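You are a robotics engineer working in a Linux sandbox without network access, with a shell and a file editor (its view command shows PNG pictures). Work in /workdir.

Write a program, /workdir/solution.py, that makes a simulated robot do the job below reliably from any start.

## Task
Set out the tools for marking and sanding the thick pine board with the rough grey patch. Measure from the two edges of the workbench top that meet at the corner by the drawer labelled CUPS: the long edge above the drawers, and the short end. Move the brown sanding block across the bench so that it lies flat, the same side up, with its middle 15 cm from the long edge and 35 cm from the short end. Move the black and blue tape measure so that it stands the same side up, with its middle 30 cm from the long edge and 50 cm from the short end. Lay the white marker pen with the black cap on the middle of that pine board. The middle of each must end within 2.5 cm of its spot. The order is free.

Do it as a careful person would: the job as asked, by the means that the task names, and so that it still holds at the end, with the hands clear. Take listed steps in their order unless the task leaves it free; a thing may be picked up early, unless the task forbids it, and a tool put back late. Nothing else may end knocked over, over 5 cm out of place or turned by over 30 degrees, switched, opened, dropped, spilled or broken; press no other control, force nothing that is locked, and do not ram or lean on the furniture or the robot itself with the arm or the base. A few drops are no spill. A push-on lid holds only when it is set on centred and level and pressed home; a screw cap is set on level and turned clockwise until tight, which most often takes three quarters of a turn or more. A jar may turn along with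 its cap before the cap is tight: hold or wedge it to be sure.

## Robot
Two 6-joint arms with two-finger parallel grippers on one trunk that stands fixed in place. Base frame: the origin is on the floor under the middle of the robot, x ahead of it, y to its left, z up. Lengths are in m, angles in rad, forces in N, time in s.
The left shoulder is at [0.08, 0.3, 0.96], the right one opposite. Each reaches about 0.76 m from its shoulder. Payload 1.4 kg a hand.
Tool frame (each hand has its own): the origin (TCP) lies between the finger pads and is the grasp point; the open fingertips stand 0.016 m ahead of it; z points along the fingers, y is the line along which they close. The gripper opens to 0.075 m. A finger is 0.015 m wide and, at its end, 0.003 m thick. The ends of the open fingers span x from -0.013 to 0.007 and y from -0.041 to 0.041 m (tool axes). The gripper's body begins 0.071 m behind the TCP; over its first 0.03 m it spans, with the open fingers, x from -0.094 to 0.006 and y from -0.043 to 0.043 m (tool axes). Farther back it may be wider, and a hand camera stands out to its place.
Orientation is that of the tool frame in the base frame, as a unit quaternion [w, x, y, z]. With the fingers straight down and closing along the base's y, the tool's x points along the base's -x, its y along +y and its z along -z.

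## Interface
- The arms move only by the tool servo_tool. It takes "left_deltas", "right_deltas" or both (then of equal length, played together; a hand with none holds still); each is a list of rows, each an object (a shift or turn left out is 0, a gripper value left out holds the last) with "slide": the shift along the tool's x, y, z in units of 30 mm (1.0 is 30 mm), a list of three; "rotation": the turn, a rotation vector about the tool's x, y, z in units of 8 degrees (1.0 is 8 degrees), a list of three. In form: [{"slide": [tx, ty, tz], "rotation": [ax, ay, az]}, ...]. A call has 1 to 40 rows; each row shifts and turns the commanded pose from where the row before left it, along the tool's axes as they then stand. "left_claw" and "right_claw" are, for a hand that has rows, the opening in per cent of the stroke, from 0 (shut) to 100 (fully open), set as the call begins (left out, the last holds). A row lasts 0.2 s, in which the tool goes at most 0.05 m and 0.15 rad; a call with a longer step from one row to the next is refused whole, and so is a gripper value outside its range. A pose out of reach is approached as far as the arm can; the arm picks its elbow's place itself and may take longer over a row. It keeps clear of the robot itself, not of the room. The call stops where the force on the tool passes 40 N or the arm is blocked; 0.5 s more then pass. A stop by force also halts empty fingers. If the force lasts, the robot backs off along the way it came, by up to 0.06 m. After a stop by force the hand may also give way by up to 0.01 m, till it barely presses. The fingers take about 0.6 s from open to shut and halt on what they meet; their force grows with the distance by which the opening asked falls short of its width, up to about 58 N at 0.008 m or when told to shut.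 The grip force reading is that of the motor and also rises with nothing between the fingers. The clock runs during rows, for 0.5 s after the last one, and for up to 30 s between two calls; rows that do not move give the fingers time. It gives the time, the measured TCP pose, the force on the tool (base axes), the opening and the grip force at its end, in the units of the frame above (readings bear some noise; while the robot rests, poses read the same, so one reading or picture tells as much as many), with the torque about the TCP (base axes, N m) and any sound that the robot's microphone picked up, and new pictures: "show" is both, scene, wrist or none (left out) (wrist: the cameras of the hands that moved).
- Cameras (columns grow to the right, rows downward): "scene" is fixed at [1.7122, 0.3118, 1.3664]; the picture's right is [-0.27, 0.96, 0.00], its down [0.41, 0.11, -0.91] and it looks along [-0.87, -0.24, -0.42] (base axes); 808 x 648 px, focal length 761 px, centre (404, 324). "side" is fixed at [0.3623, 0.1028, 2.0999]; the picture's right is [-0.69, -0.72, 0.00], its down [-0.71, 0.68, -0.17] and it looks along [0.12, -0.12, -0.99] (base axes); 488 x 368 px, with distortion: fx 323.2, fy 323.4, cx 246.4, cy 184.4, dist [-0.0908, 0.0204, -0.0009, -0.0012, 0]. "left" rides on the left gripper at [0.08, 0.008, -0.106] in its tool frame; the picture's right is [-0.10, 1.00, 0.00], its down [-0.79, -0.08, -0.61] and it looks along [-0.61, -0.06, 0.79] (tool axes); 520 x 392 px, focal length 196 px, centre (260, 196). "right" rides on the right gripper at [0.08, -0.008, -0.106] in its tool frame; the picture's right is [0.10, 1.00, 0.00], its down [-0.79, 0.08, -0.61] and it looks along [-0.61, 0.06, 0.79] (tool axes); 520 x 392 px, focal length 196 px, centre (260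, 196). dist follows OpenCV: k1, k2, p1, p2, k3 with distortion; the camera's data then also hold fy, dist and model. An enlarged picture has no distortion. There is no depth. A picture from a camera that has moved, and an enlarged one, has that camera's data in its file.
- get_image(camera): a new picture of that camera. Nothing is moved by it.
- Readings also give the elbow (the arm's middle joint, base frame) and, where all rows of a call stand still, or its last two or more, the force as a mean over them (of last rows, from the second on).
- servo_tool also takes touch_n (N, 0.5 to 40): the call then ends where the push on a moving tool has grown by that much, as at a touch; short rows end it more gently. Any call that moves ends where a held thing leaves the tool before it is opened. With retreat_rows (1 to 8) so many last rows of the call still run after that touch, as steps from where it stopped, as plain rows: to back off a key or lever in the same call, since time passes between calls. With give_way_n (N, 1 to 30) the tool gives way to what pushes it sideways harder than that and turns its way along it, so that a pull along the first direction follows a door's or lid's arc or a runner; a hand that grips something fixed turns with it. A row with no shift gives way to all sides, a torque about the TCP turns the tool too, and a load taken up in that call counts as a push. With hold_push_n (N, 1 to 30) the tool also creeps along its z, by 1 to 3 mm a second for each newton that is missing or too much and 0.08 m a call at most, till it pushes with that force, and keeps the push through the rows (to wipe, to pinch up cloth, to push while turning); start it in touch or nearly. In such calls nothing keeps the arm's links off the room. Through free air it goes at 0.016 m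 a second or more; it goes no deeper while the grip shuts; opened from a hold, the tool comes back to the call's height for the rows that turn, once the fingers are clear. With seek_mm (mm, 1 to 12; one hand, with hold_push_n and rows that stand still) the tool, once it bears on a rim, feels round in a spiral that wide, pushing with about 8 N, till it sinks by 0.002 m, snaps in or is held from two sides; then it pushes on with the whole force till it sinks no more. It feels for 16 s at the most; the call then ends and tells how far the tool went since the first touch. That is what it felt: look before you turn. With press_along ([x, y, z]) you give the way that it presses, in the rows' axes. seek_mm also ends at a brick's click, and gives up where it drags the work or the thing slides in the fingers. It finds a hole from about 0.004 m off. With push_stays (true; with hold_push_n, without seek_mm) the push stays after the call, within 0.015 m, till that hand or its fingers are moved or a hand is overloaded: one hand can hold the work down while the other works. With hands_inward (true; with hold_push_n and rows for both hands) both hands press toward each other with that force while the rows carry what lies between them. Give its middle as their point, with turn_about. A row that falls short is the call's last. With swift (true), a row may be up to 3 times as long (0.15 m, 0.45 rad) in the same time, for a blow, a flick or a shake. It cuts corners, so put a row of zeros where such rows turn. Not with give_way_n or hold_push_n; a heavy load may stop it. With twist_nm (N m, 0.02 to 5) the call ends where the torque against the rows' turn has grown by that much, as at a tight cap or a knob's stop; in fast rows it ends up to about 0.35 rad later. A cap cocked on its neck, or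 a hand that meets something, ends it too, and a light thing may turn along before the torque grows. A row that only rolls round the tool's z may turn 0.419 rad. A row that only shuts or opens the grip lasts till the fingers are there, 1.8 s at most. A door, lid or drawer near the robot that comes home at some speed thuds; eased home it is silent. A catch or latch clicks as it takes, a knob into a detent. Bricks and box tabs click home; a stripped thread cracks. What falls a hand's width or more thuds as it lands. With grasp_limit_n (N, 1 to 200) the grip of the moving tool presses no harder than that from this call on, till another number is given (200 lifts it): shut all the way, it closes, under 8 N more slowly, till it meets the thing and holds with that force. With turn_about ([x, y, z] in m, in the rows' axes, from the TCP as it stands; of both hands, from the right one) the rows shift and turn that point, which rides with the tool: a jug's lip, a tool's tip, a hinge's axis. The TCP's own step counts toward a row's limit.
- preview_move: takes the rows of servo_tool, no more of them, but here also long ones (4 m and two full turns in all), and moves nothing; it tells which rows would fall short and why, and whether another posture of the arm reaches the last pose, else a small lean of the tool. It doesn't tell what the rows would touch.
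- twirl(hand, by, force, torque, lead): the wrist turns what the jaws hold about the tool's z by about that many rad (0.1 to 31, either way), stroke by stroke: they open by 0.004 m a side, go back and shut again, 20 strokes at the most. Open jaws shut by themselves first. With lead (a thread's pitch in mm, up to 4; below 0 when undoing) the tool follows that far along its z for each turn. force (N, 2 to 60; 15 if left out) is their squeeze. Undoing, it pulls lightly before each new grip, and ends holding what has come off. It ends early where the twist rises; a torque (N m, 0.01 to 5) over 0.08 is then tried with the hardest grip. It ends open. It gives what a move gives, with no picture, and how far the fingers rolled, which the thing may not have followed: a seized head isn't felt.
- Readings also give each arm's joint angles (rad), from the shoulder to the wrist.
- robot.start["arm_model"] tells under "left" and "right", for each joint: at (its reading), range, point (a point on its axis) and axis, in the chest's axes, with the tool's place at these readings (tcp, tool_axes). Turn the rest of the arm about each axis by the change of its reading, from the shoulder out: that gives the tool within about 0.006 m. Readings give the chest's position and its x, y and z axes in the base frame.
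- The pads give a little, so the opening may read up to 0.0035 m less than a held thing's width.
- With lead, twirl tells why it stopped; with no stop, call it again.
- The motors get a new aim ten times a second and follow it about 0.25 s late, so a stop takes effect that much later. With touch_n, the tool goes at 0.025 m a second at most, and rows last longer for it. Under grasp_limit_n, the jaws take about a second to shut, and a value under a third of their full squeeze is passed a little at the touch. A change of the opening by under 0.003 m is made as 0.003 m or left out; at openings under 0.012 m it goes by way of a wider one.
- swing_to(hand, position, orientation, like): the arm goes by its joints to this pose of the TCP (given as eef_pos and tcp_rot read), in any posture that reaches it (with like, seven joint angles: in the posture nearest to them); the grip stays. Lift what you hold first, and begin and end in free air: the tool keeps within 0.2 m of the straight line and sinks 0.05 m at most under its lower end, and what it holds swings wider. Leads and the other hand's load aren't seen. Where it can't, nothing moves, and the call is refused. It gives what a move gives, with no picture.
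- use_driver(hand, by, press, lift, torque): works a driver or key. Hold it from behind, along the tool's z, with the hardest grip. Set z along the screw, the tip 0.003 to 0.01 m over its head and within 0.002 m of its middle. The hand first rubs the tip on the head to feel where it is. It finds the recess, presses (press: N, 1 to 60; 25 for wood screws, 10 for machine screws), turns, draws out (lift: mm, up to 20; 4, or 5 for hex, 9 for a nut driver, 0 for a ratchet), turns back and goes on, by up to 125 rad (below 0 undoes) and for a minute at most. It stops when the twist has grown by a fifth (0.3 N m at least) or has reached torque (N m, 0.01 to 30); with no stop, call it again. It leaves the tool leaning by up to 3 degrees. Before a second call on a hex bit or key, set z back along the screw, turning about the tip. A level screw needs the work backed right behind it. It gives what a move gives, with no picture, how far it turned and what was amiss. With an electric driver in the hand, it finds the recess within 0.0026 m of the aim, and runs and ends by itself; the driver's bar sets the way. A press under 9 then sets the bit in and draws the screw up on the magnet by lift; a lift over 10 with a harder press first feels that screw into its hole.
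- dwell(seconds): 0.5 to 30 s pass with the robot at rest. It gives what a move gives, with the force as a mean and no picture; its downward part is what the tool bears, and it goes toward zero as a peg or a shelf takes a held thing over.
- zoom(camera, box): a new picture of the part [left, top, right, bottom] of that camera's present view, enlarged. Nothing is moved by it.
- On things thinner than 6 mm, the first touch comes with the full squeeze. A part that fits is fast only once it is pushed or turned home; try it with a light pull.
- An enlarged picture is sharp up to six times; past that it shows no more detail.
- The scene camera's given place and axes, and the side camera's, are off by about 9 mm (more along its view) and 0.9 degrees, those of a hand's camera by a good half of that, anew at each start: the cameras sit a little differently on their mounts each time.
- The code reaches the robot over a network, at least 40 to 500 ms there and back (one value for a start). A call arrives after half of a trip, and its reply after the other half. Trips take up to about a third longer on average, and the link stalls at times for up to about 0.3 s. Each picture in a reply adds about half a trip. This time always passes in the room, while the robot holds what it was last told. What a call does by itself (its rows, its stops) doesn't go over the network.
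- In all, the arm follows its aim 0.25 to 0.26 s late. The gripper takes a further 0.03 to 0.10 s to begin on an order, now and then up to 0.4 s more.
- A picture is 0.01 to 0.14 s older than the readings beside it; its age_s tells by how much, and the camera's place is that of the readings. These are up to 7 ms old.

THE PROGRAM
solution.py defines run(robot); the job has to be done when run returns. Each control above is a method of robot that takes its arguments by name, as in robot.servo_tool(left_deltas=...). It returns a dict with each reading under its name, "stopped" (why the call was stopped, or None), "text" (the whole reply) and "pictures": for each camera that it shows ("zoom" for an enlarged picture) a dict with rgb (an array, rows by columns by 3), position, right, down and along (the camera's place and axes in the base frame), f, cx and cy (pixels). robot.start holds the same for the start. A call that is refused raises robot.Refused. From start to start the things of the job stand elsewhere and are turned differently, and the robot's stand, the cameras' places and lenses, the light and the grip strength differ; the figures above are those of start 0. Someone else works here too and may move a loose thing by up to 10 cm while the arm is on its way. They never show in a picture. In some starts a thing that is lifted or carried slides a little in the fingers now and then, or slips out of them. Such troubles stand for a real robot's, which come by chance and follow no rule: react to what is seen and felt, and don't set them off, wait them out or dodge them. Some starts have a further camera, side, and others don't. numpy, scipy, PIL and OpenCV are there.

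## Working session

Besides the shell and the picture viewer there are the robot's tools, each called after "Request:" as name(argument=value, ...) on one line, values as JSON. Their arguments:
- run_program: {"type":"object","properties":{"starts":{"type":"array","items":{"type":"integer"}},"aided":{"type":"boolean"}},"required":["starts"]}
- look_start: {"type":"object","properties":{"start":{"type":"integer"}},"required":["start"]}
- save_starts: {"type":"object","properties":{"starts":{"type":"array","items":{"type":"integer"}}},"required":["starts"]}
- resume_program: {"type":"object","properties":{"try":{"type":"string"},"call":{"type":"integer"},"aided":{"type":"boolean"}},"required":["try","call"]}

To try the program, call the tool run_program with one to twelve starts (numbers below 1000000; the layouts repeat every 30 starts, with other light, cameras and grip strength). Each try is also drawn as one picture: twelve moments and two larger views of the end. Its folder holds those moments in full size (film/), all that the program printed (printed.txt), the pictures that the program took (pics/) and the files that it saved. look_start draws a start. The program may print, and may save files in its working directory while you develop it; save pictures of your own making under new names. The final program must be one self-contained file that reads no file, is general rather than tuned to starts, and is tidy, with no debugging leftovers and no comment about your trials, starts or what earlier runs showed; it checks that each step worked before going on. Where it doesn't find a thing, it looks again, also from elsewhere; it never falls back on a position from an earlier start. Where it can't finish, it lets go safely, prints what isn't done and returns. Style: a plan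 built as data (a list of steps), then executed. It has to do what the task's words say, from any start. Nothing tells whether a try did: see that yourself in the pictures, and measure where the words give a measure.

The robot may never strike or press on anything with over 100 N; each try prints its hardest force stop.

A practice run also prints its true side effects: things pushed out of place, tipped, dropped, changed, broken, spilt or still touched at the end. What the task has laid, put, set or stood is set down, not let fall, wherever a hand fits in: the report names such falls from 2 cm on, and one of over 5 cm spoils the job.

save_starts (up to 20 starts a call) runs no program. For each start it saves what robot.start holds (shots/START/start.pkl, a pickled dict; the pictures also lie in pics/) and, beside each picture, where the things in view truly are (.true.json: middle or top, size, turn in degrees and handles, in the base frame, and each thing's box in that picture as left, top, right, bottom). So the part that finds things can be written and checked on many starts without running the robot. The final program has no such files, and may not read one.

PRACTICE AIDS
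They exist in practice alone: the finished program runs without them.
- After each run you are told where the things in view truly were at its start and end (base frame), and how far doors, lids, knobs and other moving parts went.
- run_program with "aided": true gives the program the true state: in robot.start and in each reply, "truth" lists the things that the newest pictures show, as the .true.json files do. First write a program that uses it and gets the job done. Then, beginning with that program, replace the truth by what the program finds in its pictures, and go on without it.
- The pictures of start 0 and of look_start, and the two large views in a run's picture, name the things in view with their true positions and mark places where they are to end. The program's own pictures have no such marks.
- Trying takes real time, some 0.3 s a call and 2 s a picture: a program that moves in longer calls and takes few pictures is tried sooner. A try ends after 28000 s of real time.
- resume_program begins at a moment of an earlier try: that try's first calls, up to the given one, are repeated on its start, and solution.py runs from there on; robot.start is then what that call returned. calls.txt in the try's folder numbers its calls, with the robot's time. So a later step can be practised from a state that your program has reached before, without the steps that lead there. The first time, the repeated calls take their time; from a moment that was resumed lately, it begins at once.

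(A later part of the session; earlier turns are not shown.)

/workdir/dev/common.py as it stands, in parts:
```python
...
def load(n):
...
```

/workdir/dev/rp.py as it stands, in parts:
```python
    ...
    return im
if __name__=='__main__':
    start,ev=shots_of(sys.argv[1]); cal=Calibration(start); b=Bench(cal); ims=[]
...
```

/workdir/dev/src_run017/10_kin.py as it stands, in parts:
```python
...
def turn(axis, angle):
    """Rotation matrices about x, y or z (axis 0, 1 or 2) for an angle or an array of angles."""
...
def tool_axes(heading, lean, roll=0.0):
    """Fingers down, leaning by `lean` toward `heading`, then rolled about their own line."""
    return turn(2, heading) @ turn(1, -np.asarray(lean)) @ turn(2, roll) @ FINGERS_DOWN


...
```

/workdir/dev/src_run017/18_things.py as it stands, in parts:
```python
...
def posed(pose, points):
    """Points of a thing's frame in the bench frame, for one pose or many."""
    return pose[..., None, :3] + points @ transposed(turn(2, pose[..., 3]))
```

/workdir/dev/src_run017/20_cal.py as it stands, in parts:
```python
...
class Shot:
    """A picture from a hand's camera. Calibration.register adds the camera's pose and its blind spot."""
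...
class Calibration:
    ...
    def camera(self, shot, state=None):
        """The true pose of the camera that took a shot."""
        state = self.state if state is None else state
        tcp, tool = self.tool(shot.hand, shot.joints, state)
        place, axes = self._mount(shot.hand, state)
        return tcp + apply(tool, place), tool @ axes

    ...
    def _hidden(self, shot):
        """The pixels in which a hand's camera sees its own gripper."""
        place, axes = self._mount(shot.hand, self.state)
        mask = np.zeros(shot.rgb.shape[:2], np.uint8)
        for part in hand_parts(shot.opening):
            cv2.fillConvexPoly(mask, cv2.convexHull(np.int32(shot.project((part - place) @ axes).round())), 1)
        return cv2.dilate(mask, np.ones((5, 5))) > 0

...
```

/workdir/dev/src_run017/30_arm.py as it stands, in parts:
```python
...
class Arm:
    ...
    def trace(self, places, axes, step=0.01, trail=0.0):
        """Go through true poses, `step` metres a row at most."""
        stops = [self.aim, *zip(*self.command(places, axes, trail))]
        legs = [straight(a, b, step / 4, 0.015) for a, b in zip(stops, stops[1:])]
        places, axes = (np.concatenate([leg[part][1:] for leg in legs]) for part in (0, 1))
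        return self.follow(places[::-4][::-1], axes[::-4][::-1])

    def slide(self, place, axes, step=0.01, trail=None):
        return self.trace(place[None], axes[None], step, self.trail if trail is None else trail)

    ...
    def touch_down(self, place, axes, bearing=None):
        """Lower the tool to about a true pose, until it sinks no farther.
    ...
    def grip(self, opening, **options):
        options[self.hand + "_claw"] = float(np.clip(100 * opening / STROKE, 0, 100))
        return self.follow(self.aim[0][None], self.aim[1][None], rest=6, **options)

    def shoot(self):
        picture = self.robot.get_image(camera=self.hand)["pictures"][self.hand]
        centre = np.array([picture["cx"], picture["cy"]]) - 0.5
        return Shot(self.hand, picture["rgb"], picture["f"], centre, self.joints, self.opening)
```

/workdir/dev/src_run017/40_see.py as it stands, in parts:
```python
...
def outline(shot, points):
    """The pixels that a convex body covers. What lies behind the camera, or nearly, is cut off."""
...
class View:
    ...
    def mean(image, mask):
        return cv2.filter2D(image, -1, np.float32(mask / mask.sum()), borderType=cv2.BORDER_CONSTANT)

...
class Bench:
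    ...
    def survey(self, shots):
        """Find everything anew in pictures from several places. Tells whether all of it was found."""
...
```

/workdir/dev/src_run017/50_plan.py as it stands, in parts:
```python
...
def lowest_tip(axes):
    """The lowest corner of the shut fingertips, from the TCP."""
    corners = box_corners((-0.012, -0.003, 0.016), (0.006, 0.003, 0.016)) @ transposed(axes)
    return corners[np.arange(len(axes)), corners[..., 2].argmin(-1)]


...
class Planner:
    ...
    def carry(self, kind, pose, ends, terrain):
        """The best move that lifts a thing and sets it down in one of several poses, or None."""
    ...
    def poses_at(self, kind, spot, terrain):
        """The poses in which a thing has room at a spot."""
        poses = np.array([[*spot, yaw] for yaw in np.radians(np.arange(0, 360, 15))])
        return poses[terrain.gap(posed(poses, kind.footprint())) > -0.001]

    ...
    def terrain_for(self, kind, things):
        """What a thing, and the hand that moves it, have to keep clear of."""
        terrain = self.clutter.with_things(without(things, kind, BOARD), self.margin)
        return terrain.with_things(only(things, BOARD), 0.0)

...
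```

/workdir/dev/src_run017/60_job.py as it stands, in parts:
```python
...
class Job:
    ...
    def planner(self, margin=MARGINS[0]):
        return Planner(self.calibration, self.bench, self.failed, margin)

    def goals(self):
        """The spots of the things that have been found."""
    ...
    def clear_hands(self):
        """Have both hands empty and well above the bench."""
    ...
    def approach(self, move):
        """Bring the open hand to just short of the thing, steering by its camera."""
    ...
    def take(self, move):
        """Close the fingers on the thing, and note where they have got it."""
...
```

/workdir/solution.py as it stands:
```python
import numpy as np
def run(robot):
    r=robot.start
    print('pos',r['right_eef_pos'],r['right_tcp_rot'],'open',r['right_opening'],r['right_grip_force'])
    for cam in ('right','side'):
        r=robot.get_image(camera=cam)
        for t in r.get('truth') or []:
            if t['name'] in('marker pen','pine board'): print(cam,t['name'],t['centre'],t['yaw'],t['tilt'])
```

Request:
resume_program(try="017_start335", call=133, aided=true)

```text
start 335: the program ran to its end; ended at 273 s after 2 calls; force stops 0; side effects: kept marker is still touched; picture: runs/021_start335/film.png
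truly, at the start (base frame, m): marker pen middle [0.414, -0.123, 0.909], turned 0.0 degrees; pine board middle [0.687, -0.147, 0.909], turned 63.0 degrees; tape measure middle [0.531, 0.146, 0.933], turned -90.0 degrees; workbench top [0.95, -0.42, 0.9], turned -90.0 degrees; sanding block middle [0.797, 0.33, 0.915], turned 0.0 degrees; workbench end top [0.85, 0.4, 0.9], turned -90.0 degrees; kitchen scale tare button middle [0.444, 0.435, 0.919], slid to -0.0 (shut 0.0, open 0.002); cups drawer middle [0.564, 0.284, 0.746], slid to 0.0 (shut 0.0, open 0.33); kitchen scale middle [0.53, 0.49, 0.909], turned -90.0 degrees; tape drawer middle [0.564, -0.111, 0.746], slid to 0.0 (shut 0.0, open 0.33); tools drawer middle [0.564, -0.506, 0.746], slid to 0.0 (shut 0.0, open 0.33)
truly, at the end (base frame, m): marker pen middle [0.492, -0.172, 0.943], turned -5.0 degrees; pine board middle [0.687, -0.147, 0.909], turned 63.0 degrees; tape measure middle [0.666, 0.107, 0.933], turned -45.0 degrees; workbench top [0.95, -0.42, 0.9], turned -90.0 degrees; sanding block middle [0.517, 0.257, 0.915], turned -1.0 degrees; workbench end top [0.85, 0.4, 0.9], turned -90.0 degrees; kitchen scale tare button middle [0.444, 0.435, 0.919], slid to -0.0 (shut 0.0, open 0.002); kitchen scale middle [0.53, 0.49, 0.909], turned -90.0 degrees
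truly, parts that move: kitchen scale tare button slides from 0 (shut) to 2 (open) mm: -0 at the start, -0 to -0 on the way, -0 at the end; cups drawer slides from 0 (shut) to 330 (open) mm: 0 at the start, 0 to 0 on the way, 0 at the end; tape drawer slides from 0 (shut) to 330 (open) mm: 0 at the start, 0 to 0 on the way, 0 at the end; tools drawer slides from 0 (shut) to 330 (open) mm: 0 at the start, 0 to 0 on the way, 0 at the end
pos [0.4701, -0.1669, 0.9572] [0.415, 0.076, 0.906, -0.023] open 0.0157 33.1
right marker pen [0.492, -0.172, 0.943] -5.0 19
right pine board [0.687, -0.147, 0.909] 63.0 0
side marker pen [0.492, -0.172, 0.943] -5.0 19
side pine board [0.687, -0.147, 0.909] 63.0 0
```

Request:
resume_program(try="017_start335", call=134, aided=true)

```text
start 335: the program ran to its end; ended at 276 s after 2 calls; force stops 0; side effects: none; picture: runs/022_start335/film.png
truly, at the start (base frame, m): marker pen middle [0.414, -0.123, 0.909], turned 0.0 degrees; pine board middle [0.687, -0.147, 0.909], turned 63.0 degrees; tape measure middle [0.531, 0.146, 0.933], turned -90.0 degrees; workbench top [0.95, -0.42, 0.9], turned -90.0 degrees; sanding block middle [0.797, 0.33, 0.915], turned 0.0 degrees; workbench end top [0.85, 0.4, 0.9], turned -90.0 degrees; kitchen scale tare button middle [0.444, 0.435, 0.919], slid to -0.0 (shut 0.0, open 0.002); cups drawer middle [0.564, 0.284, 0.746], slid to 0.0 (shut 0.0, open 0.33); kitchen scale middle [0.53, 0.49, 0.909], turned -90.0 degrees; tape drawer middle [0.564, -0.111, 0.746], slid to 0.0 (shut 0.0, open 0.33); tools drawer middle [0.564, -0.506, 0.746], slid to 0.0 (shut 0.0, open 0.33)
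truly, at the end (base frame, m): marker pen middle [0.425, -0.177, 0.909], turned -7.0 degrees; pine board middle [0.687, -0.147, 0.909], turned 63.0 degrees; tape measure middle [0.666, 0.107, 0.933], turned -45.0 degrees; workbench top [0.95, -0.42, 0.9], turned -90.0 degrees; sanding block middle [0.517, 0.257, 0.915], turned -1.0 degrees; workbench end top [0.85, 0.4, 0.9], turned -90.0 degrees; kitchen scale tare button middle [0.444, 0.435, 0.919], slid to -0.0 (shut 0.0, open 0.002); kitchen scale middle [0.53, 0.49, 0.909], turned -90.0 degrees; resin bottle middle [0.972, -0.056, 0.96], turned -50.0 degrees
truly, parts that move: kitchen scale tare button slides from 0 (shut) to 2 (open) mm: -0 at the start, -0 to -0 on the way, -0 at the end; cups drawer slides from 0 (shut) to 330 (open) mm: 0 at the start, 0 to 0 on the way, 0 at the end; tape drawer slides from 0 (shut) to 330 (open) mm: 0 at the start, 0 to 0 on the way, 0 at the end; tools drawer slides from 0 (shut) to 330 (open) mm: 0 at the start, 0 to 0 on the way, 0 at the end
pos [0.5386, -0.1562, 0.9535] [0.42, 0.063, 0.905, -0.017] open 0.0 42.2
right marker pen [0.425, -0.177, 0.909] -7.0 18
right pine board [0.687, -0.147, 0.909] 63.0 0
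side marker pen [0.425, -0.177, 0.909] -7.0 18
side pine board [0.687, -0.147, 0.909] 63.0 0
```

```bash
cd /workdir/dev; cat > droop.py <<'E'


import pickle, traceback
def run(robot):
    out=[]
    try:
        rng=np.random.default_rng(int(robot.start['pictures']['left']['rgb'].sum())%100000)
        job=Job(robot); job.survey(VIEWS); cal=job.calibration
        for offset in rng.permutation([0,0.012,0.024,0.036,0.046,0.056])[:3]:
            object.__setattr__(MARKER,'grip_offsets',(offset,)); object.__setattr__(MARKER,'tilts',(0,)); object.__setattr__(MARKER,'shortfalls',(0,))
            goal=job.goals()[MARKER]; pl=job.planner(); things=job.bench.things; ter=pl.terrain_for(MARKER,things); move=None
            for back in np.arange(0,0.1,0.01):
                move=pl.carry(MARKER,things[MARKER],pl.poses_at(MARKER,goal-[back,0,0],ter),ter)
                if move: break
            if not move: continue
            job.approach(move); job.take(move); hand=move.grasp.hand; arm=job.arms[hand]
            lean=np.degrees(np.arccos(-move.grasp.axes[2,2]))
            def snap(tag):
                s=arm.shoot(); s.hidden=cal._hidden(s); s.place,s.axes=cal.camera(s)
                tr=[t for t in robot.get_image(camera=hand)['truth'] if t['name']=='marker pen']
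                out.append(dict(tag=tag,offset=offset,lean=lean,shot=s.__dict__,start=move.start.copy(),hold=(move.hold.place,move.hold.axes),tool=arm.pose,truth=tr))
            snap('ref')
            route=move.route+np.outer(np.linspace(1,0,25),np.r_[move.start[:2]-move.route[0,:2],0,0])
            for a,b in ((0,1),(1,6),(6,11),(11,16)):
                arm.trace(*move.hold.on(route[a:b]),0.012,arm.trail); snap('level')
            arm.trace(*move.hold.on(route[15::-1]),0.02,arm.trail)
            arm.touch_down(*move.hold.on(move.start),bearing=job.free_trail)
            if move.start[0]-job.bench.corner[0]<0.11+offset:
              for th in rng.permutation([5,9,14])[:2]:
                arm.grip(0.026)
                p,R=move.hold.on(move.start); R2=turn(2,move.start[3])@tool_axes(0.0,np.radians(lean+th))
                p2=p+lowest_tip(R[None])[0]-lowest_tip(R2[None])[0]
                arm.touch_down(p2,R2); arm.grip(0.0,grasp_limit_n=35)
                arm.slide(p2+0.035*UP,R2); arm.trace(*move.hold.on(route[:3]),0.012,arm.trail); snap(th)
                arm.slide(p2+0.035*UP,R2); arm.touch_down(p2,R2,bearing=job.free_trail)
            arm.grip(STROKE); p,R=arm.pose; arm.slide(p+[0,0,0.07],R,trail=0.0); job.busy=None; job.clear_hands()
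    except Exception: print(traceback.format_exc()[-300:])
    pickle.dump(out,open('droop.pkl','wb')); print(len(out))
E
cat src/*.py droop.py > ../solution.py
```

```text
(no output)
```

Request:
run_program(starts=[5,28,16,60,61,72,80,84], aided=true)

```text
start 5: the program ran to its end; ended at 283 s after 150 calls; force stops 0; side effects: none; picture: runs/023_start5/film.png
truly, at the start (base frame, m): marker pen middle [0.414, -0.123, 0.909], turned 0.0 degrees; pine board middle [0.687, -0.147, 0.909], turned 63.0 degrees; tape measure middle [0.531, 0.146, 0.933], turned -90.0 degrees; workbench top [0.95, -0.42, 0.9], turned -90.0 degrees; sanding block middle [0.797, 0.33, 0.915], turned 0.0 degrees; workbench end top [0.85, 0.4, 0.9], turned -90.0 degrees; kitchen scale tare button middle [0.444, 0.435, 0.919], slid to -0.0 (shut 0.0, open 0.002); cups drawer middle [0.564, 0.284, 0.746], slid to 0.0 (shut 0.0, open 0.33); kitchen scale middle [0.53, 0.49, 0.909], turned -90.0 degrees; tape drawer middle [0.564, -0.111, 0.746], slid to 0.0 (shut 0.0, open 0.33); tools drawer middle [0.564, -0.506, 0.746], slid to 0.0 (shut 0.0, open 0.33)
truly, at the end (base frame, m): marker pen middle [0.421, -0.152, 0.91], turned 34.0 degrees; pine board middle [0.687, -0.147, 0.909], turned 63.0 degrees; tape measure middle [0.531, 0.146, 0.933], turned -90.0 degrees; workbench top [0.95, -0.42, 0.9], turned -90.0 degrees; sanding block middle [0.797, 0.33, 0.915], turned 0.0 degrees; workbench end top [0.85, 0.4, 0.9], turned -90.0 degrees; kitchen scale tare button middle [0.444, 0.435, 0.919], slid to -0.0 (shut 0.0, open 0.002); kitchen scale middle [0.53, 0.49, 0.909], turned -90.0 degrees; tape drawer middle [0.564, -0.111, 0.746], slid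 to 0.0 (shut 0.0, open 0.33)
truly, parts that move: kitchen scale tare button slides from 0 (shut) to 2 (open) mm: -0 at the start, -0 to -0 on the way, -0 at the end; cups drawer slides from 0 (shut) to 330 (open) mm: 0 at the start, 0 to 0 on the way, 0 at the end; tape drawer slides from 0 (shut) to 330 (open) mm: 0 at the start, 0 to 0 on the way, 0 at the end; tools drawer slides from 0 (shut) to 330 (open) mm: 0 at the start, 0 to 0 on the way, 0 at the end; dial turns from 0 (shut) to 355 (open) degrees: 0 at the start, 0 to 0 on the way, 0 at the end
ing
    require(pose is not None, f"the {move.kind.name} is no longer where it was")
    ~~~~~~~^^^^^^^^^^^^^^^^^^^^^^^^^^^^^^^^^^^^^^^^^^^^^^^^^^^^^^^^^^^^^^^^^^^^^
  File "solution.py", line 1168, in require
    raise Trouble(complaint)
<run_path>.Trouble: the marker pen is no longer where it was

14

start 28: the program ran to its end; ended at 345 s after 221 calls; force stops 0; side effects: none; picture: runs/023_start28/film.png
truly, at the start (base frame, m): marker pen middle [0.473, -0.173, 0.909], turned 0.0 degrees; pine board middle [0.736, -0.022, 0.909], turned 107.0 degrees; tape measure middle [0.558, 0.152, 0.933], turned -90.0 degrees; workbench top [1.0, -0.37, 0.9], turned -90.0 degrees; sanding block middle [0.833, 0.297, 0.915], turned 0.0 degrees; workbench end top [0.9, 0.45, 0.9], turned -90.0 degrees; kitchen scale tare button middle [0.494, 0.485, 0.919], slid to -0.0 (shut 0.0, open 0.002); cups drawer middle [0.614, 0.334, 0.746], slid to 0.0 (shut 0.0, open 0.33); kitchen scale middle [0.58, 0.54, 0.909], turned -90.0 degrees; tools drawer middle [0.614, -0.456, 0.746], slid to 0.0 (shut 0.0, open 0.33); tape drawer middle [0.614, -0.061, 0.746], slid to 0.0 (shut 0.0, open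 0.33)
truly, at the end (base frame, m): marker pen middle [0.468, -0.179, 0.909], turned -2.0 degrees; pine board middle [0.736, -0.022, 0.909], turned 107.0 degrees; tape measure middle [0.558, 0.152, 0.933], turned -90.0 degrees; workbench top [1.0, -0.37, 0.9], turned -90.0 degrees; sanding block middle [0.833, 0.297, 0.915], turned 0.0 degrees; workbench end top [0.9, 0.45, 0.9], turned -90.0 degrees; kitchen scale tare button middle [0.494, 0.485, 0.919], slid to -0.0 (shut 0.0, open 0.002); tape drawer middle [0.614, -0.061, 0.746], slid to 0.0 (shut 0.0, open 0.33); kitchen scale middle [0.58, 0.54, 0.909], turned -90.0 degrees
truly, parts that move: kitchen scale tare button slides from 0 (shut) to 2 (open) mm: -0 at the start, -0 to -0 on the way, -0 at the end; cups drawer slides from 0 (shut) to 330 (open) mm: 0 at the start, 0 to 0 on the way, 0 at the end; tools drawer slides from 0 (shut) to 330 (open) mm: 0 at the start, 0 to 0 on the way, 0 at the end; tape drawer slides from 0 (shut) to 330 (open) mm: 0 at the start, 0 to 0 on the way, 0 at the end
21

start 16: the program ran to its end; ended at 297 s after 204 calls; force stops 0; side effects: none; picture: runs/023_start16/film.png
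truly, at the start (base frame, m): marker pen middle [0.378, -0.144, 0.909], turned 0.0 degrees; pine board middle [0.715, -0.248, 0.909], turned 107.0 degrees; tape measure middle [0.455, -0.058, 0.933], turned -90.0 degrees; workbench top [0.9, -0.57, 0.9], turned -90.0 degrees; sanding block middle [0.73, 0.104, 0.915], turned 0.0 degrees; workbench end top [0.8, 0.25, 0.9], turned -90.0 degrees; kitchen scale tare button middle [0.394, 0.285, 0.919], slid to -0.0 (shut 0.0, open 0.002); kitchen scale middle [0.48, 0.34, 0.909], turned -90.0 degrees; cups drawer middle [0.514, 0.134, 0.746], slid to 0.0 (shut 0.0, open 0.33); dial middle [0.68, 0.39, 0.948], turned to 0.0 degrees (shut 0.0, open 355.0); kitchen timer middle [0.68, 0.39, 0.917], turned -75.0 degrees; tools drawer middle [0.514, -0.656, 0.746], slid to 0.0 (shut 0.0, open 0.33); tape drawer middle [0.514, -0.261, 0.746], slid to 0.0 (shut 0.0, open 0.33)
truly, at the end (base frame, m): marker pen middle [0.395, -0.176, 0.908], turned 21.0 degrees; pine board middle [0.715, -0.248, 0.909], turned 107.0 degrees; tape measure middle [0.455, -0.058, 0.933], turned -90.0 degrees; workbench top [0.9, -0.57, 0.9], turned -90.0 degrees; sanding block middle [0.73, 0.104, 0.915], turned 0.0 degrees; workbench end top [0.8, 0.25, 0.9], turned -90.0 degrees; kitchen scale tare button middle [0.394, 0.285, 0.919], slid to -0.0 (shut 0.0, open 0.002); kitchen scale middle [0.48, 0.34, 0.909], turned -90.0 degrees; tape drawer middle [0.514, -0.261, 0.746], slid to 0.0 (shut 0.0, open 0.33); dial middle [0.68, 0.39, 0.948], turned to 0.0 degrees (shut 0.0, open 355.0); cups drawer middle [0.514, 0.134, 0.746], slid to 0.0 (shut 0.0, open 0.33); kitchen timer middle [0.68, 0.39, 0.917], turned -75.0 degrees
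truly, parts that move: kitchen scale tare button slides from 0 (shut) to 2 (open) mm: -0 at the start, -0 to -0 on the way, -0 at the end; cups drawer slides from 0 (shut) to 330 (open) mm: 0 at the start, 0 to 0 on the way, 0 at the end; dial turns from 0 (shut) to 355 (open) degrees: 0 at the start, 0 to 0 on the way, 0 at the end; tools drawer slides from 0 (shut) to 330 (open) mm: 0 at the start, 0 to 0 on the way, 0 at the end; tape drawer slides from 0 (shut) to 330 (open) mm: 0 at the start, 0 to 0 on the way, 0 at the end
21

start 60: the program ran to its end; ended at 56 s after 23 calls; force stops 0; side effects: none; picture: runs/023_start60/film.png
truly, at the start (base frame, m): marker pen middle [0.377, -0.264, 0.909], turned 0.0 degrees; pine board middle [0.641, -0.332, 0.909], turned -124.0 degrees; tape measure middle [0.474, 0.034, 0.933], turned -90.0 degrees; workbench top [0.9, -0.52, 0.9], turned -90.0 degrees; sanding block middle [0.534, 0.125, 0.915], turned 0.0 degrees; workbench end top [0.8, 0.3, 0.9], turned -90.0 degrees; kitchen scale tare button middle [0.394, 0.335, 0.919], slid to -0.0 (shut 0.0, open 0.002); kitchen scale middle [0.48, 0.39, 0.909], turned -90.0 degrees; cups drawer middle [0.514, 0.184, 0.746], slid to 0.0 (shut 0.0, open 0.33); dial middle [0.68, 0.44, 0.948], turned to 0.0 degrees (shut 0.0, open 355.0); kitchen timer middle [0.68, 0.44, 0.917], turned -75.0 degrees; tools drawer middle [0.514, -0.606, 0.746], slid to 0.0 (shut 0.0, open 0.33)
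truly, at the end (base frame, m): marker pen middle [0.45, -0.323, 0.909], turned -6.0 degrees; pine board middle [0.641, -0.332, 0.909], turned -124.0 degrees; tape measure middle [0.474, 0.034, 0.933], turned -90.0 degrees; workbench top [0.9, -0.52, 0.9], turned -90.0 degrees; sanding block middle [0.534, 0.125, 0.915], turned 0.0 degrees; workbench end top [0.8, 0.3, 0.9], turned -90.0 degrees; kitchen scale tare button middle [0.394, 0.335, 0.919], slid to -0.0 (shut 0.0, open 0.002); kitchen scale middle [0.48, 0.39, 0.909], turned -90.0 degrees; tape drawer middle [0.514, -0.211, 0.746], slid to 0.0 (shut 0.0, open 0.33); dial middle [0.68, 0.44, 0.948], turned to 0.0 degrees (shut 0.0, open 355.0); kitchen timer middle [0.68, 0.44, 0.917], turned -75.0 degrees
truly, parts that move: kitchen scale tare button slides from 0 (shut) to 2 (open) mm: -0 at the start, -0 to -0 on the way, -0 at the end; cups drawer slides from 0 (shut) to 330 (open) mm: 0 at the start, 0 to 0 on the way, 0 at the end; dial turns from 0 (shut) to 355 (open) degrees: 0 at the start, 0 to 0 on the way, 0 at the end; tools drawer slides from 0 (shut) to 330 (open) mm: 0 at the start, 0 to 0 on the way, 0 at the end; tape drawer slides from 0 (shut) to 330 (open) mm: 0 at the start, 0 to 0 on the way, 0 at the end
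ing
    require(pose is not None, f"the {move.kind.name} is no longer where it was")
    ~~~~~~~^^^^^^^^^^^^^^^^^^^^^^^^^^^^^^^^^^^^^^^^^^^^^^^^^^^^^^^^^^^^^^^^^^^^^
  File "solution.py", line 1168, in require
    raise Trouble(complaint)
<run_path>.Trouble: the marker pen is no longer where it was

0

start 61: the program ran to its end; ended at 317 s after 210 calls; force stops 0; side effects: none; picture: runs/023_start61/film.png
truly, at the start (base frame, m): marker pen middle [0.385, -0.197, 0.909], turned 0.0 degrees; pine board middle [0.618, -0.251, 0.909], turned -32.0 degrees; tape measure middle [0.462, 0.133, 0.933], turned -90.0 degrees; workbench top [0.9, -0.47, 0.9], turned -90.0 degrees; sanding block middle [0.661, 0.17, 0.915], turned 0.0 degrees; workbench end top [0.8, 0.35, 0.9], turned -90.0 degrees; kitchen scale tare button middle [0.394, 0.385, 0.919], slid to -0.0 (shut 0.0, open 0.002); kitchen scale middle [0.48, 0.44, 0.909], turned -90.0 degrees; cups drawer middle [0.514, 0.234, 0.746], slid to 0.0 (shut 0.0, open 0.33); tools drawer middle [0.514, -0.556, 0.746], slid to 0.0 (shut 0.0, open 0.33); dial middle [0.68, 0.49, 0.948], turned to 0.0 degrees (shut 0.0, open 355.0); kitchen timer middle [0.68, 0.49, 0.917], turned -75.0 degrees
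truly, at the end (base frame, m): marker pen middle [0.407, -0.196, 0.909], turned 2.0 degrees; pine board middle [0.618, -0.251, 0.909], turned -32.0 degrees; tape measure middle [0.462, 0.133, 0.933], turned -90.0 degrees; workbench top [0.9, -0.47, 0.9], turned -90.0 degrees; sanding block middle [0.661, 0.17, 0.915], turned 0.0 degrees; workbench end top [0.8, 0.35, 0.9], turned -90.0 degrees; kitchen scale tare button middle [0.394, 0.385, 0.919], slid to -0.0 (shut 0.0, open 0.002); kitchen scale middle [0.48, 0.44, 0.909], turned -90.0 degrees; dial middle [0.68, 0.49, 0.948], turned to 0.0 degrees (shut 0.0, open 355.0); kitchen timer middle [0.68, 0.49, 0.917], turned -75.0 degrees
truly, parts that move: kitchen scale tare button slides from 0 (shut) to 2 (open) mm: -0 at the start, -0 to -0 on the way, -0 at the end; cups drawer slides from 0 (shut) to 330 (open) mm: 0 at the start, 0 to 0 on the way, 0 at the end; tools drawer slides from 0 (shut) to 330 (open) mm: 0 at the start, 0 to 0 on the way, 0 at the end; dial turns from 0 (shut) to 355 (open) degrees: 0 at the start, 0 to 0 on the way, 0 at the end; tape drawer slides from 0 (shut) to 330 (open) mm: 0 at the start, 0 to 0 on the way, 0 at the end
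21

start 72: the program ran to its end; ended at 62 s after 25 calls; force stops 0; side effects: none; picture: runs/023_start72/film.png
truly, at the start (base frame, m): marker pen middle [0.376, -0.095, 0.909], turned 0.0 degrees; pine board middle [0.613, -0.186, 0.909], turned -44.0 degrees; tape measure middle [0.553, 0.046, 0.933], turned -90.0 degrees; workbench top [0.9, -0.42, 0.9], turned -90.0 degrees; sanding block middle [0.59, 0.302, 0.915], turned 0.0 degrees; workbench end top [0.8, 0.4, 0.9], turned -90.0 degrees; kitchen scale tare button middle [0.394, 0.435, 0.919], slid to -0.0 (shut 0.0, open 0.002); kitchen scale middle [0.48, 0.49, 0.909], turned -90.0 degrees; cups drawer middle [0.514, 0.284, 0.746], slid to 0.0 (shut 0.0, open 0.33); tools drawer middle [0.514, -0.506, 0.746], slid to 0.0 (shut 0.0, open 0.33)
truly, at the end (base frame, m): marker pen middle [0.461, -0.107, 0.909], turned -1.0 degrees; pine board middle [0.613, -0.186, 0.909], turned -44.0 degrees; tape measure middle [0.553, 0.046, 0.933], turned -90.0 degrees; workbench top [0.9, -0.42, 0.9], turned -90.0 degrees; sanding block middle [0.59, 0.302, 0.915], turned 0.0 degrees; workbench end top [0.8, 0.4, 0.9], turned -90.0 degrees; kitchen scale tare button middle [0.394, 0.435, 0.919], slid to -0.0 (shut 0.0, open 0.002); kitchen scale middle [0.48, 0.49, 0.909], turned -90.0 degrees; tape drawer middle [0.514, -0.111, 0.746], slid to 0.0 (shut 0.0, open 0.33); dial middle [0.68, 0.54, 0.948], turned to 0.0 degrees (shut 0.0, open 355.0); cups drawer middle [0.514, 0.284, 0.746], slid to 0.0 (shut 0.0, open 0.33); kitchen timer middle [0.68, 0.54, 0.917], turned -75.0 degrees
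truly, parts that move: kitchen scale tare button slides from 0 (shut) to 2 (open) mm: -0 at the start, -0 to -0 on the way, -0 at the end; cups drawer slides from 0 (shut) to 330 (open) mm: 0 at the start, 0 to 0 on the way, 0 at the end; tools drawer slides from 0 (shut) to 330 (open) mm: 0 at the start, 0 to 0 on the way, 0 at the end; tape drawer slides from 0 (shut) to 330 (open) mm: 0 at the start, 0 to 0 on the way, 0 at the end; dial turns from 0 (shut) to 355 (open) degrees: 0 at the start, 0 to 0 on the way, 0 at the end
ing
    require(pose is not None, f"the {move.kind.name} is no longer where it was")
    ~~~~~~~^^^^^^^^^^^^^^^^^^^^^^^^^^^^^^^^^^^^^^^^^^^^^^^^^^^^^^^^^^^^^^^^^^^^^
  File "solution.py", line 1168, in require
    raise Trouble(complaint)
<run_path>.Trouble: the marker pen is no longer where it was

0

start 80: the program ran to its end; ended at 224 s after 145 calls; force stops 0; side effects: none; picture: runs/023_start80/film.png
truly, at the start (base frame, m): marker pen middle [0.361, -0.096, 0.909], turned 0.0 degrees; pine board middle [0.561, -0.186, 0.909], turned -103.0 degrees; tape measure middle [0.582, -0.014, 0.933], turned -90.0 degrees; workbench top [0.9, -0.47, 0.9], turned -90.0 degrees; sanding block middle [0.648, 0.268, 0.915], turned 0.0 degrees; workbench end top [0.8, 0.35, 0.9], turned -90.0 degrees; kitchen scale middle [0.48, 0.44, 0.909], turned -90.0 degrees; cups drawer middle [0.514, 0.234, 0.746], slid to 0.0 (shut 0.0, open 0.33); tools drawer middle [0.514, -0.556, 0.746], slid to 0.0 (shut 0.0, open 0.33); dial middle [0.68, 0.49, 0.948], turned to 0.0 degrees (shut 0.0, open 355.0); kitchen timer middle [0.68, 0.49, 0.917], turned -75.0 degrees
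truly, at the end (base frame, m): marker pen middle [0.373, -0.117, 0.908], turned 22.0 degrees; pine board middle [0.561, -0.186, 0.909], turned -103.0 degrees; tape measure middle [0.582, -0.014, 0.933], turned -90.0 degrees; workbench top [0.9, -0.47, 0.9], turned -90.0 degrees; sanding block middle [0.648, 0.268, 0.915], turned 0.0 degrees; workbench end top [0.8, 0.35, 0.9], turned -90.0 degrees; kitchen scale tare button middle [0.394, 0.385, 0.919], slid to -0.0 (shut 0.0, open 0.002); kitchen scale middle [0.48, 0.44, 0.909], turned -90.0 degrees; tape drawer middle [0.514, -0.161, 0.746], slid to 0.0 (shut 0.0, open 0.33); dial middle [0.68, 0.49, 0.948], turned to 0.0 degrees (shut 0.0, open 355.0); kitchen timer middle [0.68, 0.49, 0.917], turned -75.0 degrees
truly, parts that move: cups drawer slides from 0 (shut) to 330 (open) mm: 0 at the start, 0 to 0 on the way, 0 at the end; tools drawer slides from 0 (shut) to 330 (open) mm: 0 at the start, 0 to 0 on the way, 0 at the end; dial turns from 0 (shut) to 355 (open) degrees: 0 at the start, 0 to 0 on the way, 0 at the end; kitchen scale tare button slides from 0 (shut) to 2 (open) mm: -0 at the start, -0 to -0 on the way, -0 at the end; tape drawer slides from 0 (shut) to 330 (open) mm: 0 at the start, 0 to 0 on the way, 0 at the end
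ing
    require(pose is not None, f"the {move.kind.name} is no longer where it was")
    ~~~~~~~^^^^^^^^^^^^^^^^^^^^^^^^^^^^^^^^^^^^^^^^^^^^^^^^^^^^^^^^^^^^^^^^^^^^^
  File "solution.py", line 1168, in require
    raise Trouble(complaint)
<run_path>.Trouble: the marker pen is no longer where it was

14

start 84: the program ran to its end; ended at 58 s after 23 calls; force stops 0; side effects: none; picture: runs/023_start84/film.png
truly, at the start (base frame, m): marker pen middle [0.366, -0.152, 0.909], turned 0.0 degrees; pine board middle [0.64, -0.111, 0.909], turned -17.0 degrees; tape measure middle [0.524, 0.059, 0.933], turned -90.0 degrees; workbench top [0.9, -0.47, 0.9], turned -90.0 degrees; sanding block middle [0.66, 0.253, 0.915], turned 0.0 degrees; workbench end top [0.8, 0.35, 0.9], turned -90.0 degrees; kitchen scale tare button middle [0.394, 0.385, 0.919], slid to -0.0 (shut 0.0, open 0.002); kitchen scale middle [0.48, 0.44, 0.909], turned -90.0 degrees; cups drawer middle [0.514, 0.234, 0.746], slid to 0.0 (shut 0.0, open 0.33); tools drawer middle [0.514, -0.556, 0.746], slid to 0.0 (shut 0.0, open 0.33); dial middle [0.68, 0.49, 0.948], turned to 0.0 degrees (shut 0.0, open 355.0); kitchen timer middle [0.68, 0.49, 0.917], turned -75.0 degrees
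truly, at the end (base frame, m): marker pen middle [0.441, -0.116, 0.909], turned 2.0 degrees; pine board middle [0.64, -0.111, 0.909], turned -17.0 degrees; tape measure middle [0.524, 0.059, 0.933], turned -90.0 degrees; workbench top [0.9, -0.47, 0.9], turned -90.0 degrees; sanding block middle [0.66, 0.253, 0.915], turned 0.0 degrees; workbench end top [0.8, 0.35, 0.9], turned -90.0 degrees; kitchen scale tare button middle [0.394, 0.385, 0.919], slid to -0.0 (shut 0.0, open 0.002); kitchen scale middle [0.48, 0.44, 0.909], turned -90.0 degrees; tape drawer middle [0.514, -0.161, 0.746], slid to 0.0 (shut 0.0, open 0.33); dial middle [0.68, 0.49, 0.948], turned to 0.0 degrees (shut 0.0, open 355.0); kitchen timer middle [0.68, 0.49, 0.917], turned -75.0 degrees
truly, parts that move: kitchen scale tare button slides from 0 (shut) to 2 (open) mm: -0 at the start, -0 to -0 on the way, -0 at the end; cups drawer slides from 0 (shut) to 330 (open) mm: 0 at the start, 0 to 0 on the way, 0 at the end; tools drawer slides from 0 (shut) to 330 (open) mm: 0 at the start, 0 to 0 on the way, 0 at the end; dial turns from 0 (shut) to 355 (open) degrees: 0 at the start, 0 to 0 on the way, 0 at the end; tape drawer slides from 0 (shut) to 330 (open) mm: 0 at the start, 0 to 0 on the way, 0 at the end
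ing
    require(pose is not None, f"the {move.kind.name} is no longer where it was")
    ~~~~~~~^^^^^^^^^^^^^^^^^^^^^^^^^^^^^^^^^^^^^^^^^^^^^^^^^^^^^^^^^^^^^^^^^^^^^
  File "solution.py", line 1168, in require
    raise Trouble(complaint)
<run_path>.Trouble: the marker pen is no longer where it was

0
```

```bash
cd /workdir/dev; cat src/*.py > ../solution.py; cat src/*.py > cur.py; cat > dr1.py <<'E'
import glob,pickle,numpy as np,cv2
from cur import *
groups=[]
for d in sorted(glob.glob('/workdir/runs/023_*')):
    for e in pickle.load(open(d+'/droop.pkl','rb')):
        e['shot']=Shot(**e['shot']); e['run']=d[-7:]
        if e['tag']=='ref': groups.append([])
        groups[-1].append(e)
if __name__=='__main__':
  rows=[]
  for g in sorted(groups,key=lambda g:g[0]['offset']):
    ref=g[0]; m=outline(ref['shot'],posed(ref['start'],MARKER.shape)); ys,xs=np.nonzero(m); cy,cx=int(ys.mean()),int(xs.mean())
    tiles=[]
    for e in g:
        im=e['shot'].rgb[cy-36:cy+36,cx-45:cx+45].copy(); im=cv2.resize(np.uint8(255*(im/255.)**0.7),None,fx=1.5,fy=1.5,interpolation=cv2.INTER_CUBIC)
        if e is ref:
            c,_=cv2.findContours(cv2.resize(m[cy-36:cy+36,cx-45:cx+45],None,fx=1.5,fy=1.5),cv2.RETR_EXTERNAL,cv2.CHAIN_APPROX_NONE); cv2.drawContours(im,c,-1,(0,255,0),1)
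        cv2.putText(im,f"{e['tag']} {e['offset']*1000:.0f} L{e['lean']:.0f}" if e is ref else str(e['tag']),(2,10),0,0.35,(255,255,0)); tiles.append(im)
    tiles+= [tiles[0]*0]*(7-len(tiles)); rows.append(np.hstack(tiles))
  rows+=[rows[0]*0]*(len(rows)%2); n=len(rows)//2
  cv2.imwrite('dr1.png',np.hstack([np.vstack(rows[:n]),np.vstack(rows[n:])])[...,::-1])
E
python dr1.py
```

```text
(no output)
```

View /workdir/dev/dr1.png

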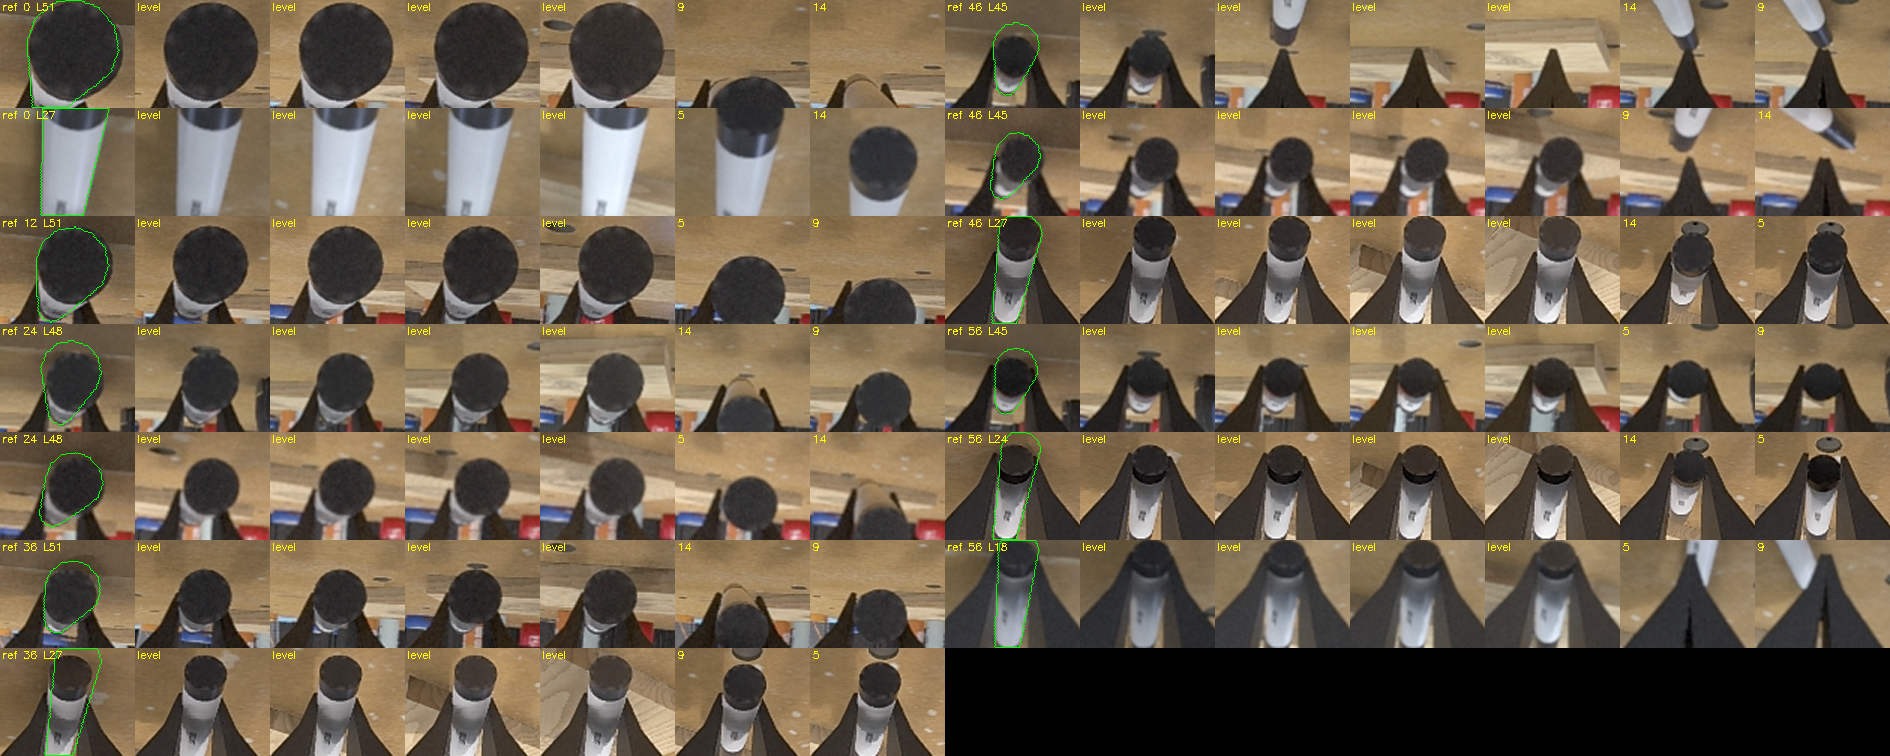

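```bash
cd /workdir/dev; cat > dr2.py <<'E'
from dr1 import *
def ncc(a,b): a=a-a.mean(0); b=b-b.mean(0); return (a*b).sum()/np.sqrt((a*a).sum()*(b*b).sum())
def L(s): return np.log(cv2.GaussianBlur(s.rgb.astype(np.float32),(0,0),0.8)+10)
def m_grey(a,b,m): return ncc(L(a).mean(-1)[m],L(b).mean(-1)[m])
def m_col(a,b,m): return ncc(L(a)[m],L(b)[m])
def G(s):
    l=L(s); return np.dstack([cv2.Sobel(l,-1,1,0),cv2.Sobel(l,-1,0,1)])
def m_grad(a,b,m): return ncc(G(a)[m],G(b)[m])
def m_gy(a,b,m): return ncc(G(a)[m][:,3:],G(b)[m][:,3:])
def m_gyd(a,b,m): return m_gy(a,b,cv2.dilate(np.uint8(m),np.ones((5,5)))>0)
if __name__=='__main__':
  for g in sorted(groups,key=lambda g:g[0]['offset']):
    ref=g[0]; m=outline(ref['shot'],posed(ref['start'],MARKER.shape))>0
    s='%2.0f L%2.0f %-6s'%(ref['offset']*1000,ref['lean'],','.join(str(e['tag']) for e in g[5:]))
    for f in (m_grey,m_grad,m_gy,m_gyd):
        s+=' | '+' '.join(('%3.0f'%(100*f(ref['shot'],e['shot'],m)) if e['shot'].opening>0.008 else '  -')+(':' if i==3 else '') for i,e in enumerate(g[1:]))
    print(s)
E
python dr2.py
```

```text
 0 L51 9,14   |  97  96  96  97: -55 -27 |  88  85  84  87:  13  20 |  84  82  81  84: -10   3 |  81  81  81  80:  -7   8
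 0 L27 5,14   | 100  99  99  99:  54 -47 |  97  93  91  91:  32   3 |  98  95  92  92:  22 -14 |  96  94  91  91:  24 -10
12 L51 5,9    |  98  96  98  96: -30 -60 |  91  88  89  88:  12  -4 |  90  85  88  87:   4  -8 |  82  81  78  81:   8  -6
24 L48 14,9   |  91  88  90  91: -40   1 |  83  82  85  84:   6  12 |  76  79  82  83:  -5  -0 |  73  74  78  81:  -2   2
24 L48 5,14   |  88  85  88  89:  -1 -31 |  86  82  84  86:  33  29 |  80  72  75  78:   2 -17 |  80  73  75  76:  11  -5
36 L51 14,9   |  83  78  83  87: -29 -10 |  84  81  80  86:   7  10 |  76  72  71  80:  -1  -1 |  71  71  67  64:   6   5
36 L27 9,5    |  97  96  96  96:  45  61 |  96  94  94  93:  11  21 |  96  96  96  94:  -6   1 |  94  94  95  92:  -3   3
46 L45 14,9   |  95   -   -   -:   -   - |  82   -   -   -:   -   - |  80   -   -   -:   -   - |  81   -   -   -:   -   -
46 L45 9,14   |  93  90  91  92:   -   - |  91  90  89  90:   -   - |  86  85  86  87:   -   - |  83  83  83  84:   -   -
46 L27 14,5   |  99  98  97  97:  29  43 |  97  95  94  95:  18  36 |  98  96  95  95: -15  19 |  95  95  94  93: -11  21
56 L45 5,9    |  95  93  92  94:  90  72 |  86  91  92  90:  76  46 |  86  93  93  92:  75  43 |  85  88  90  90:  73  43
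56 L24 14,5   |  97  96  96  98:  76  80 |  93  92  92  94:  26  34 |  94  94  95  97:  19  22 |  93  91  94  96:  20  22
56 L18 5,9    |  98  97  96  87:   -   - |  94  91  90  56:   -   - |  97  94  94  52:   -   - |  95  93  93  51:   -   -
```

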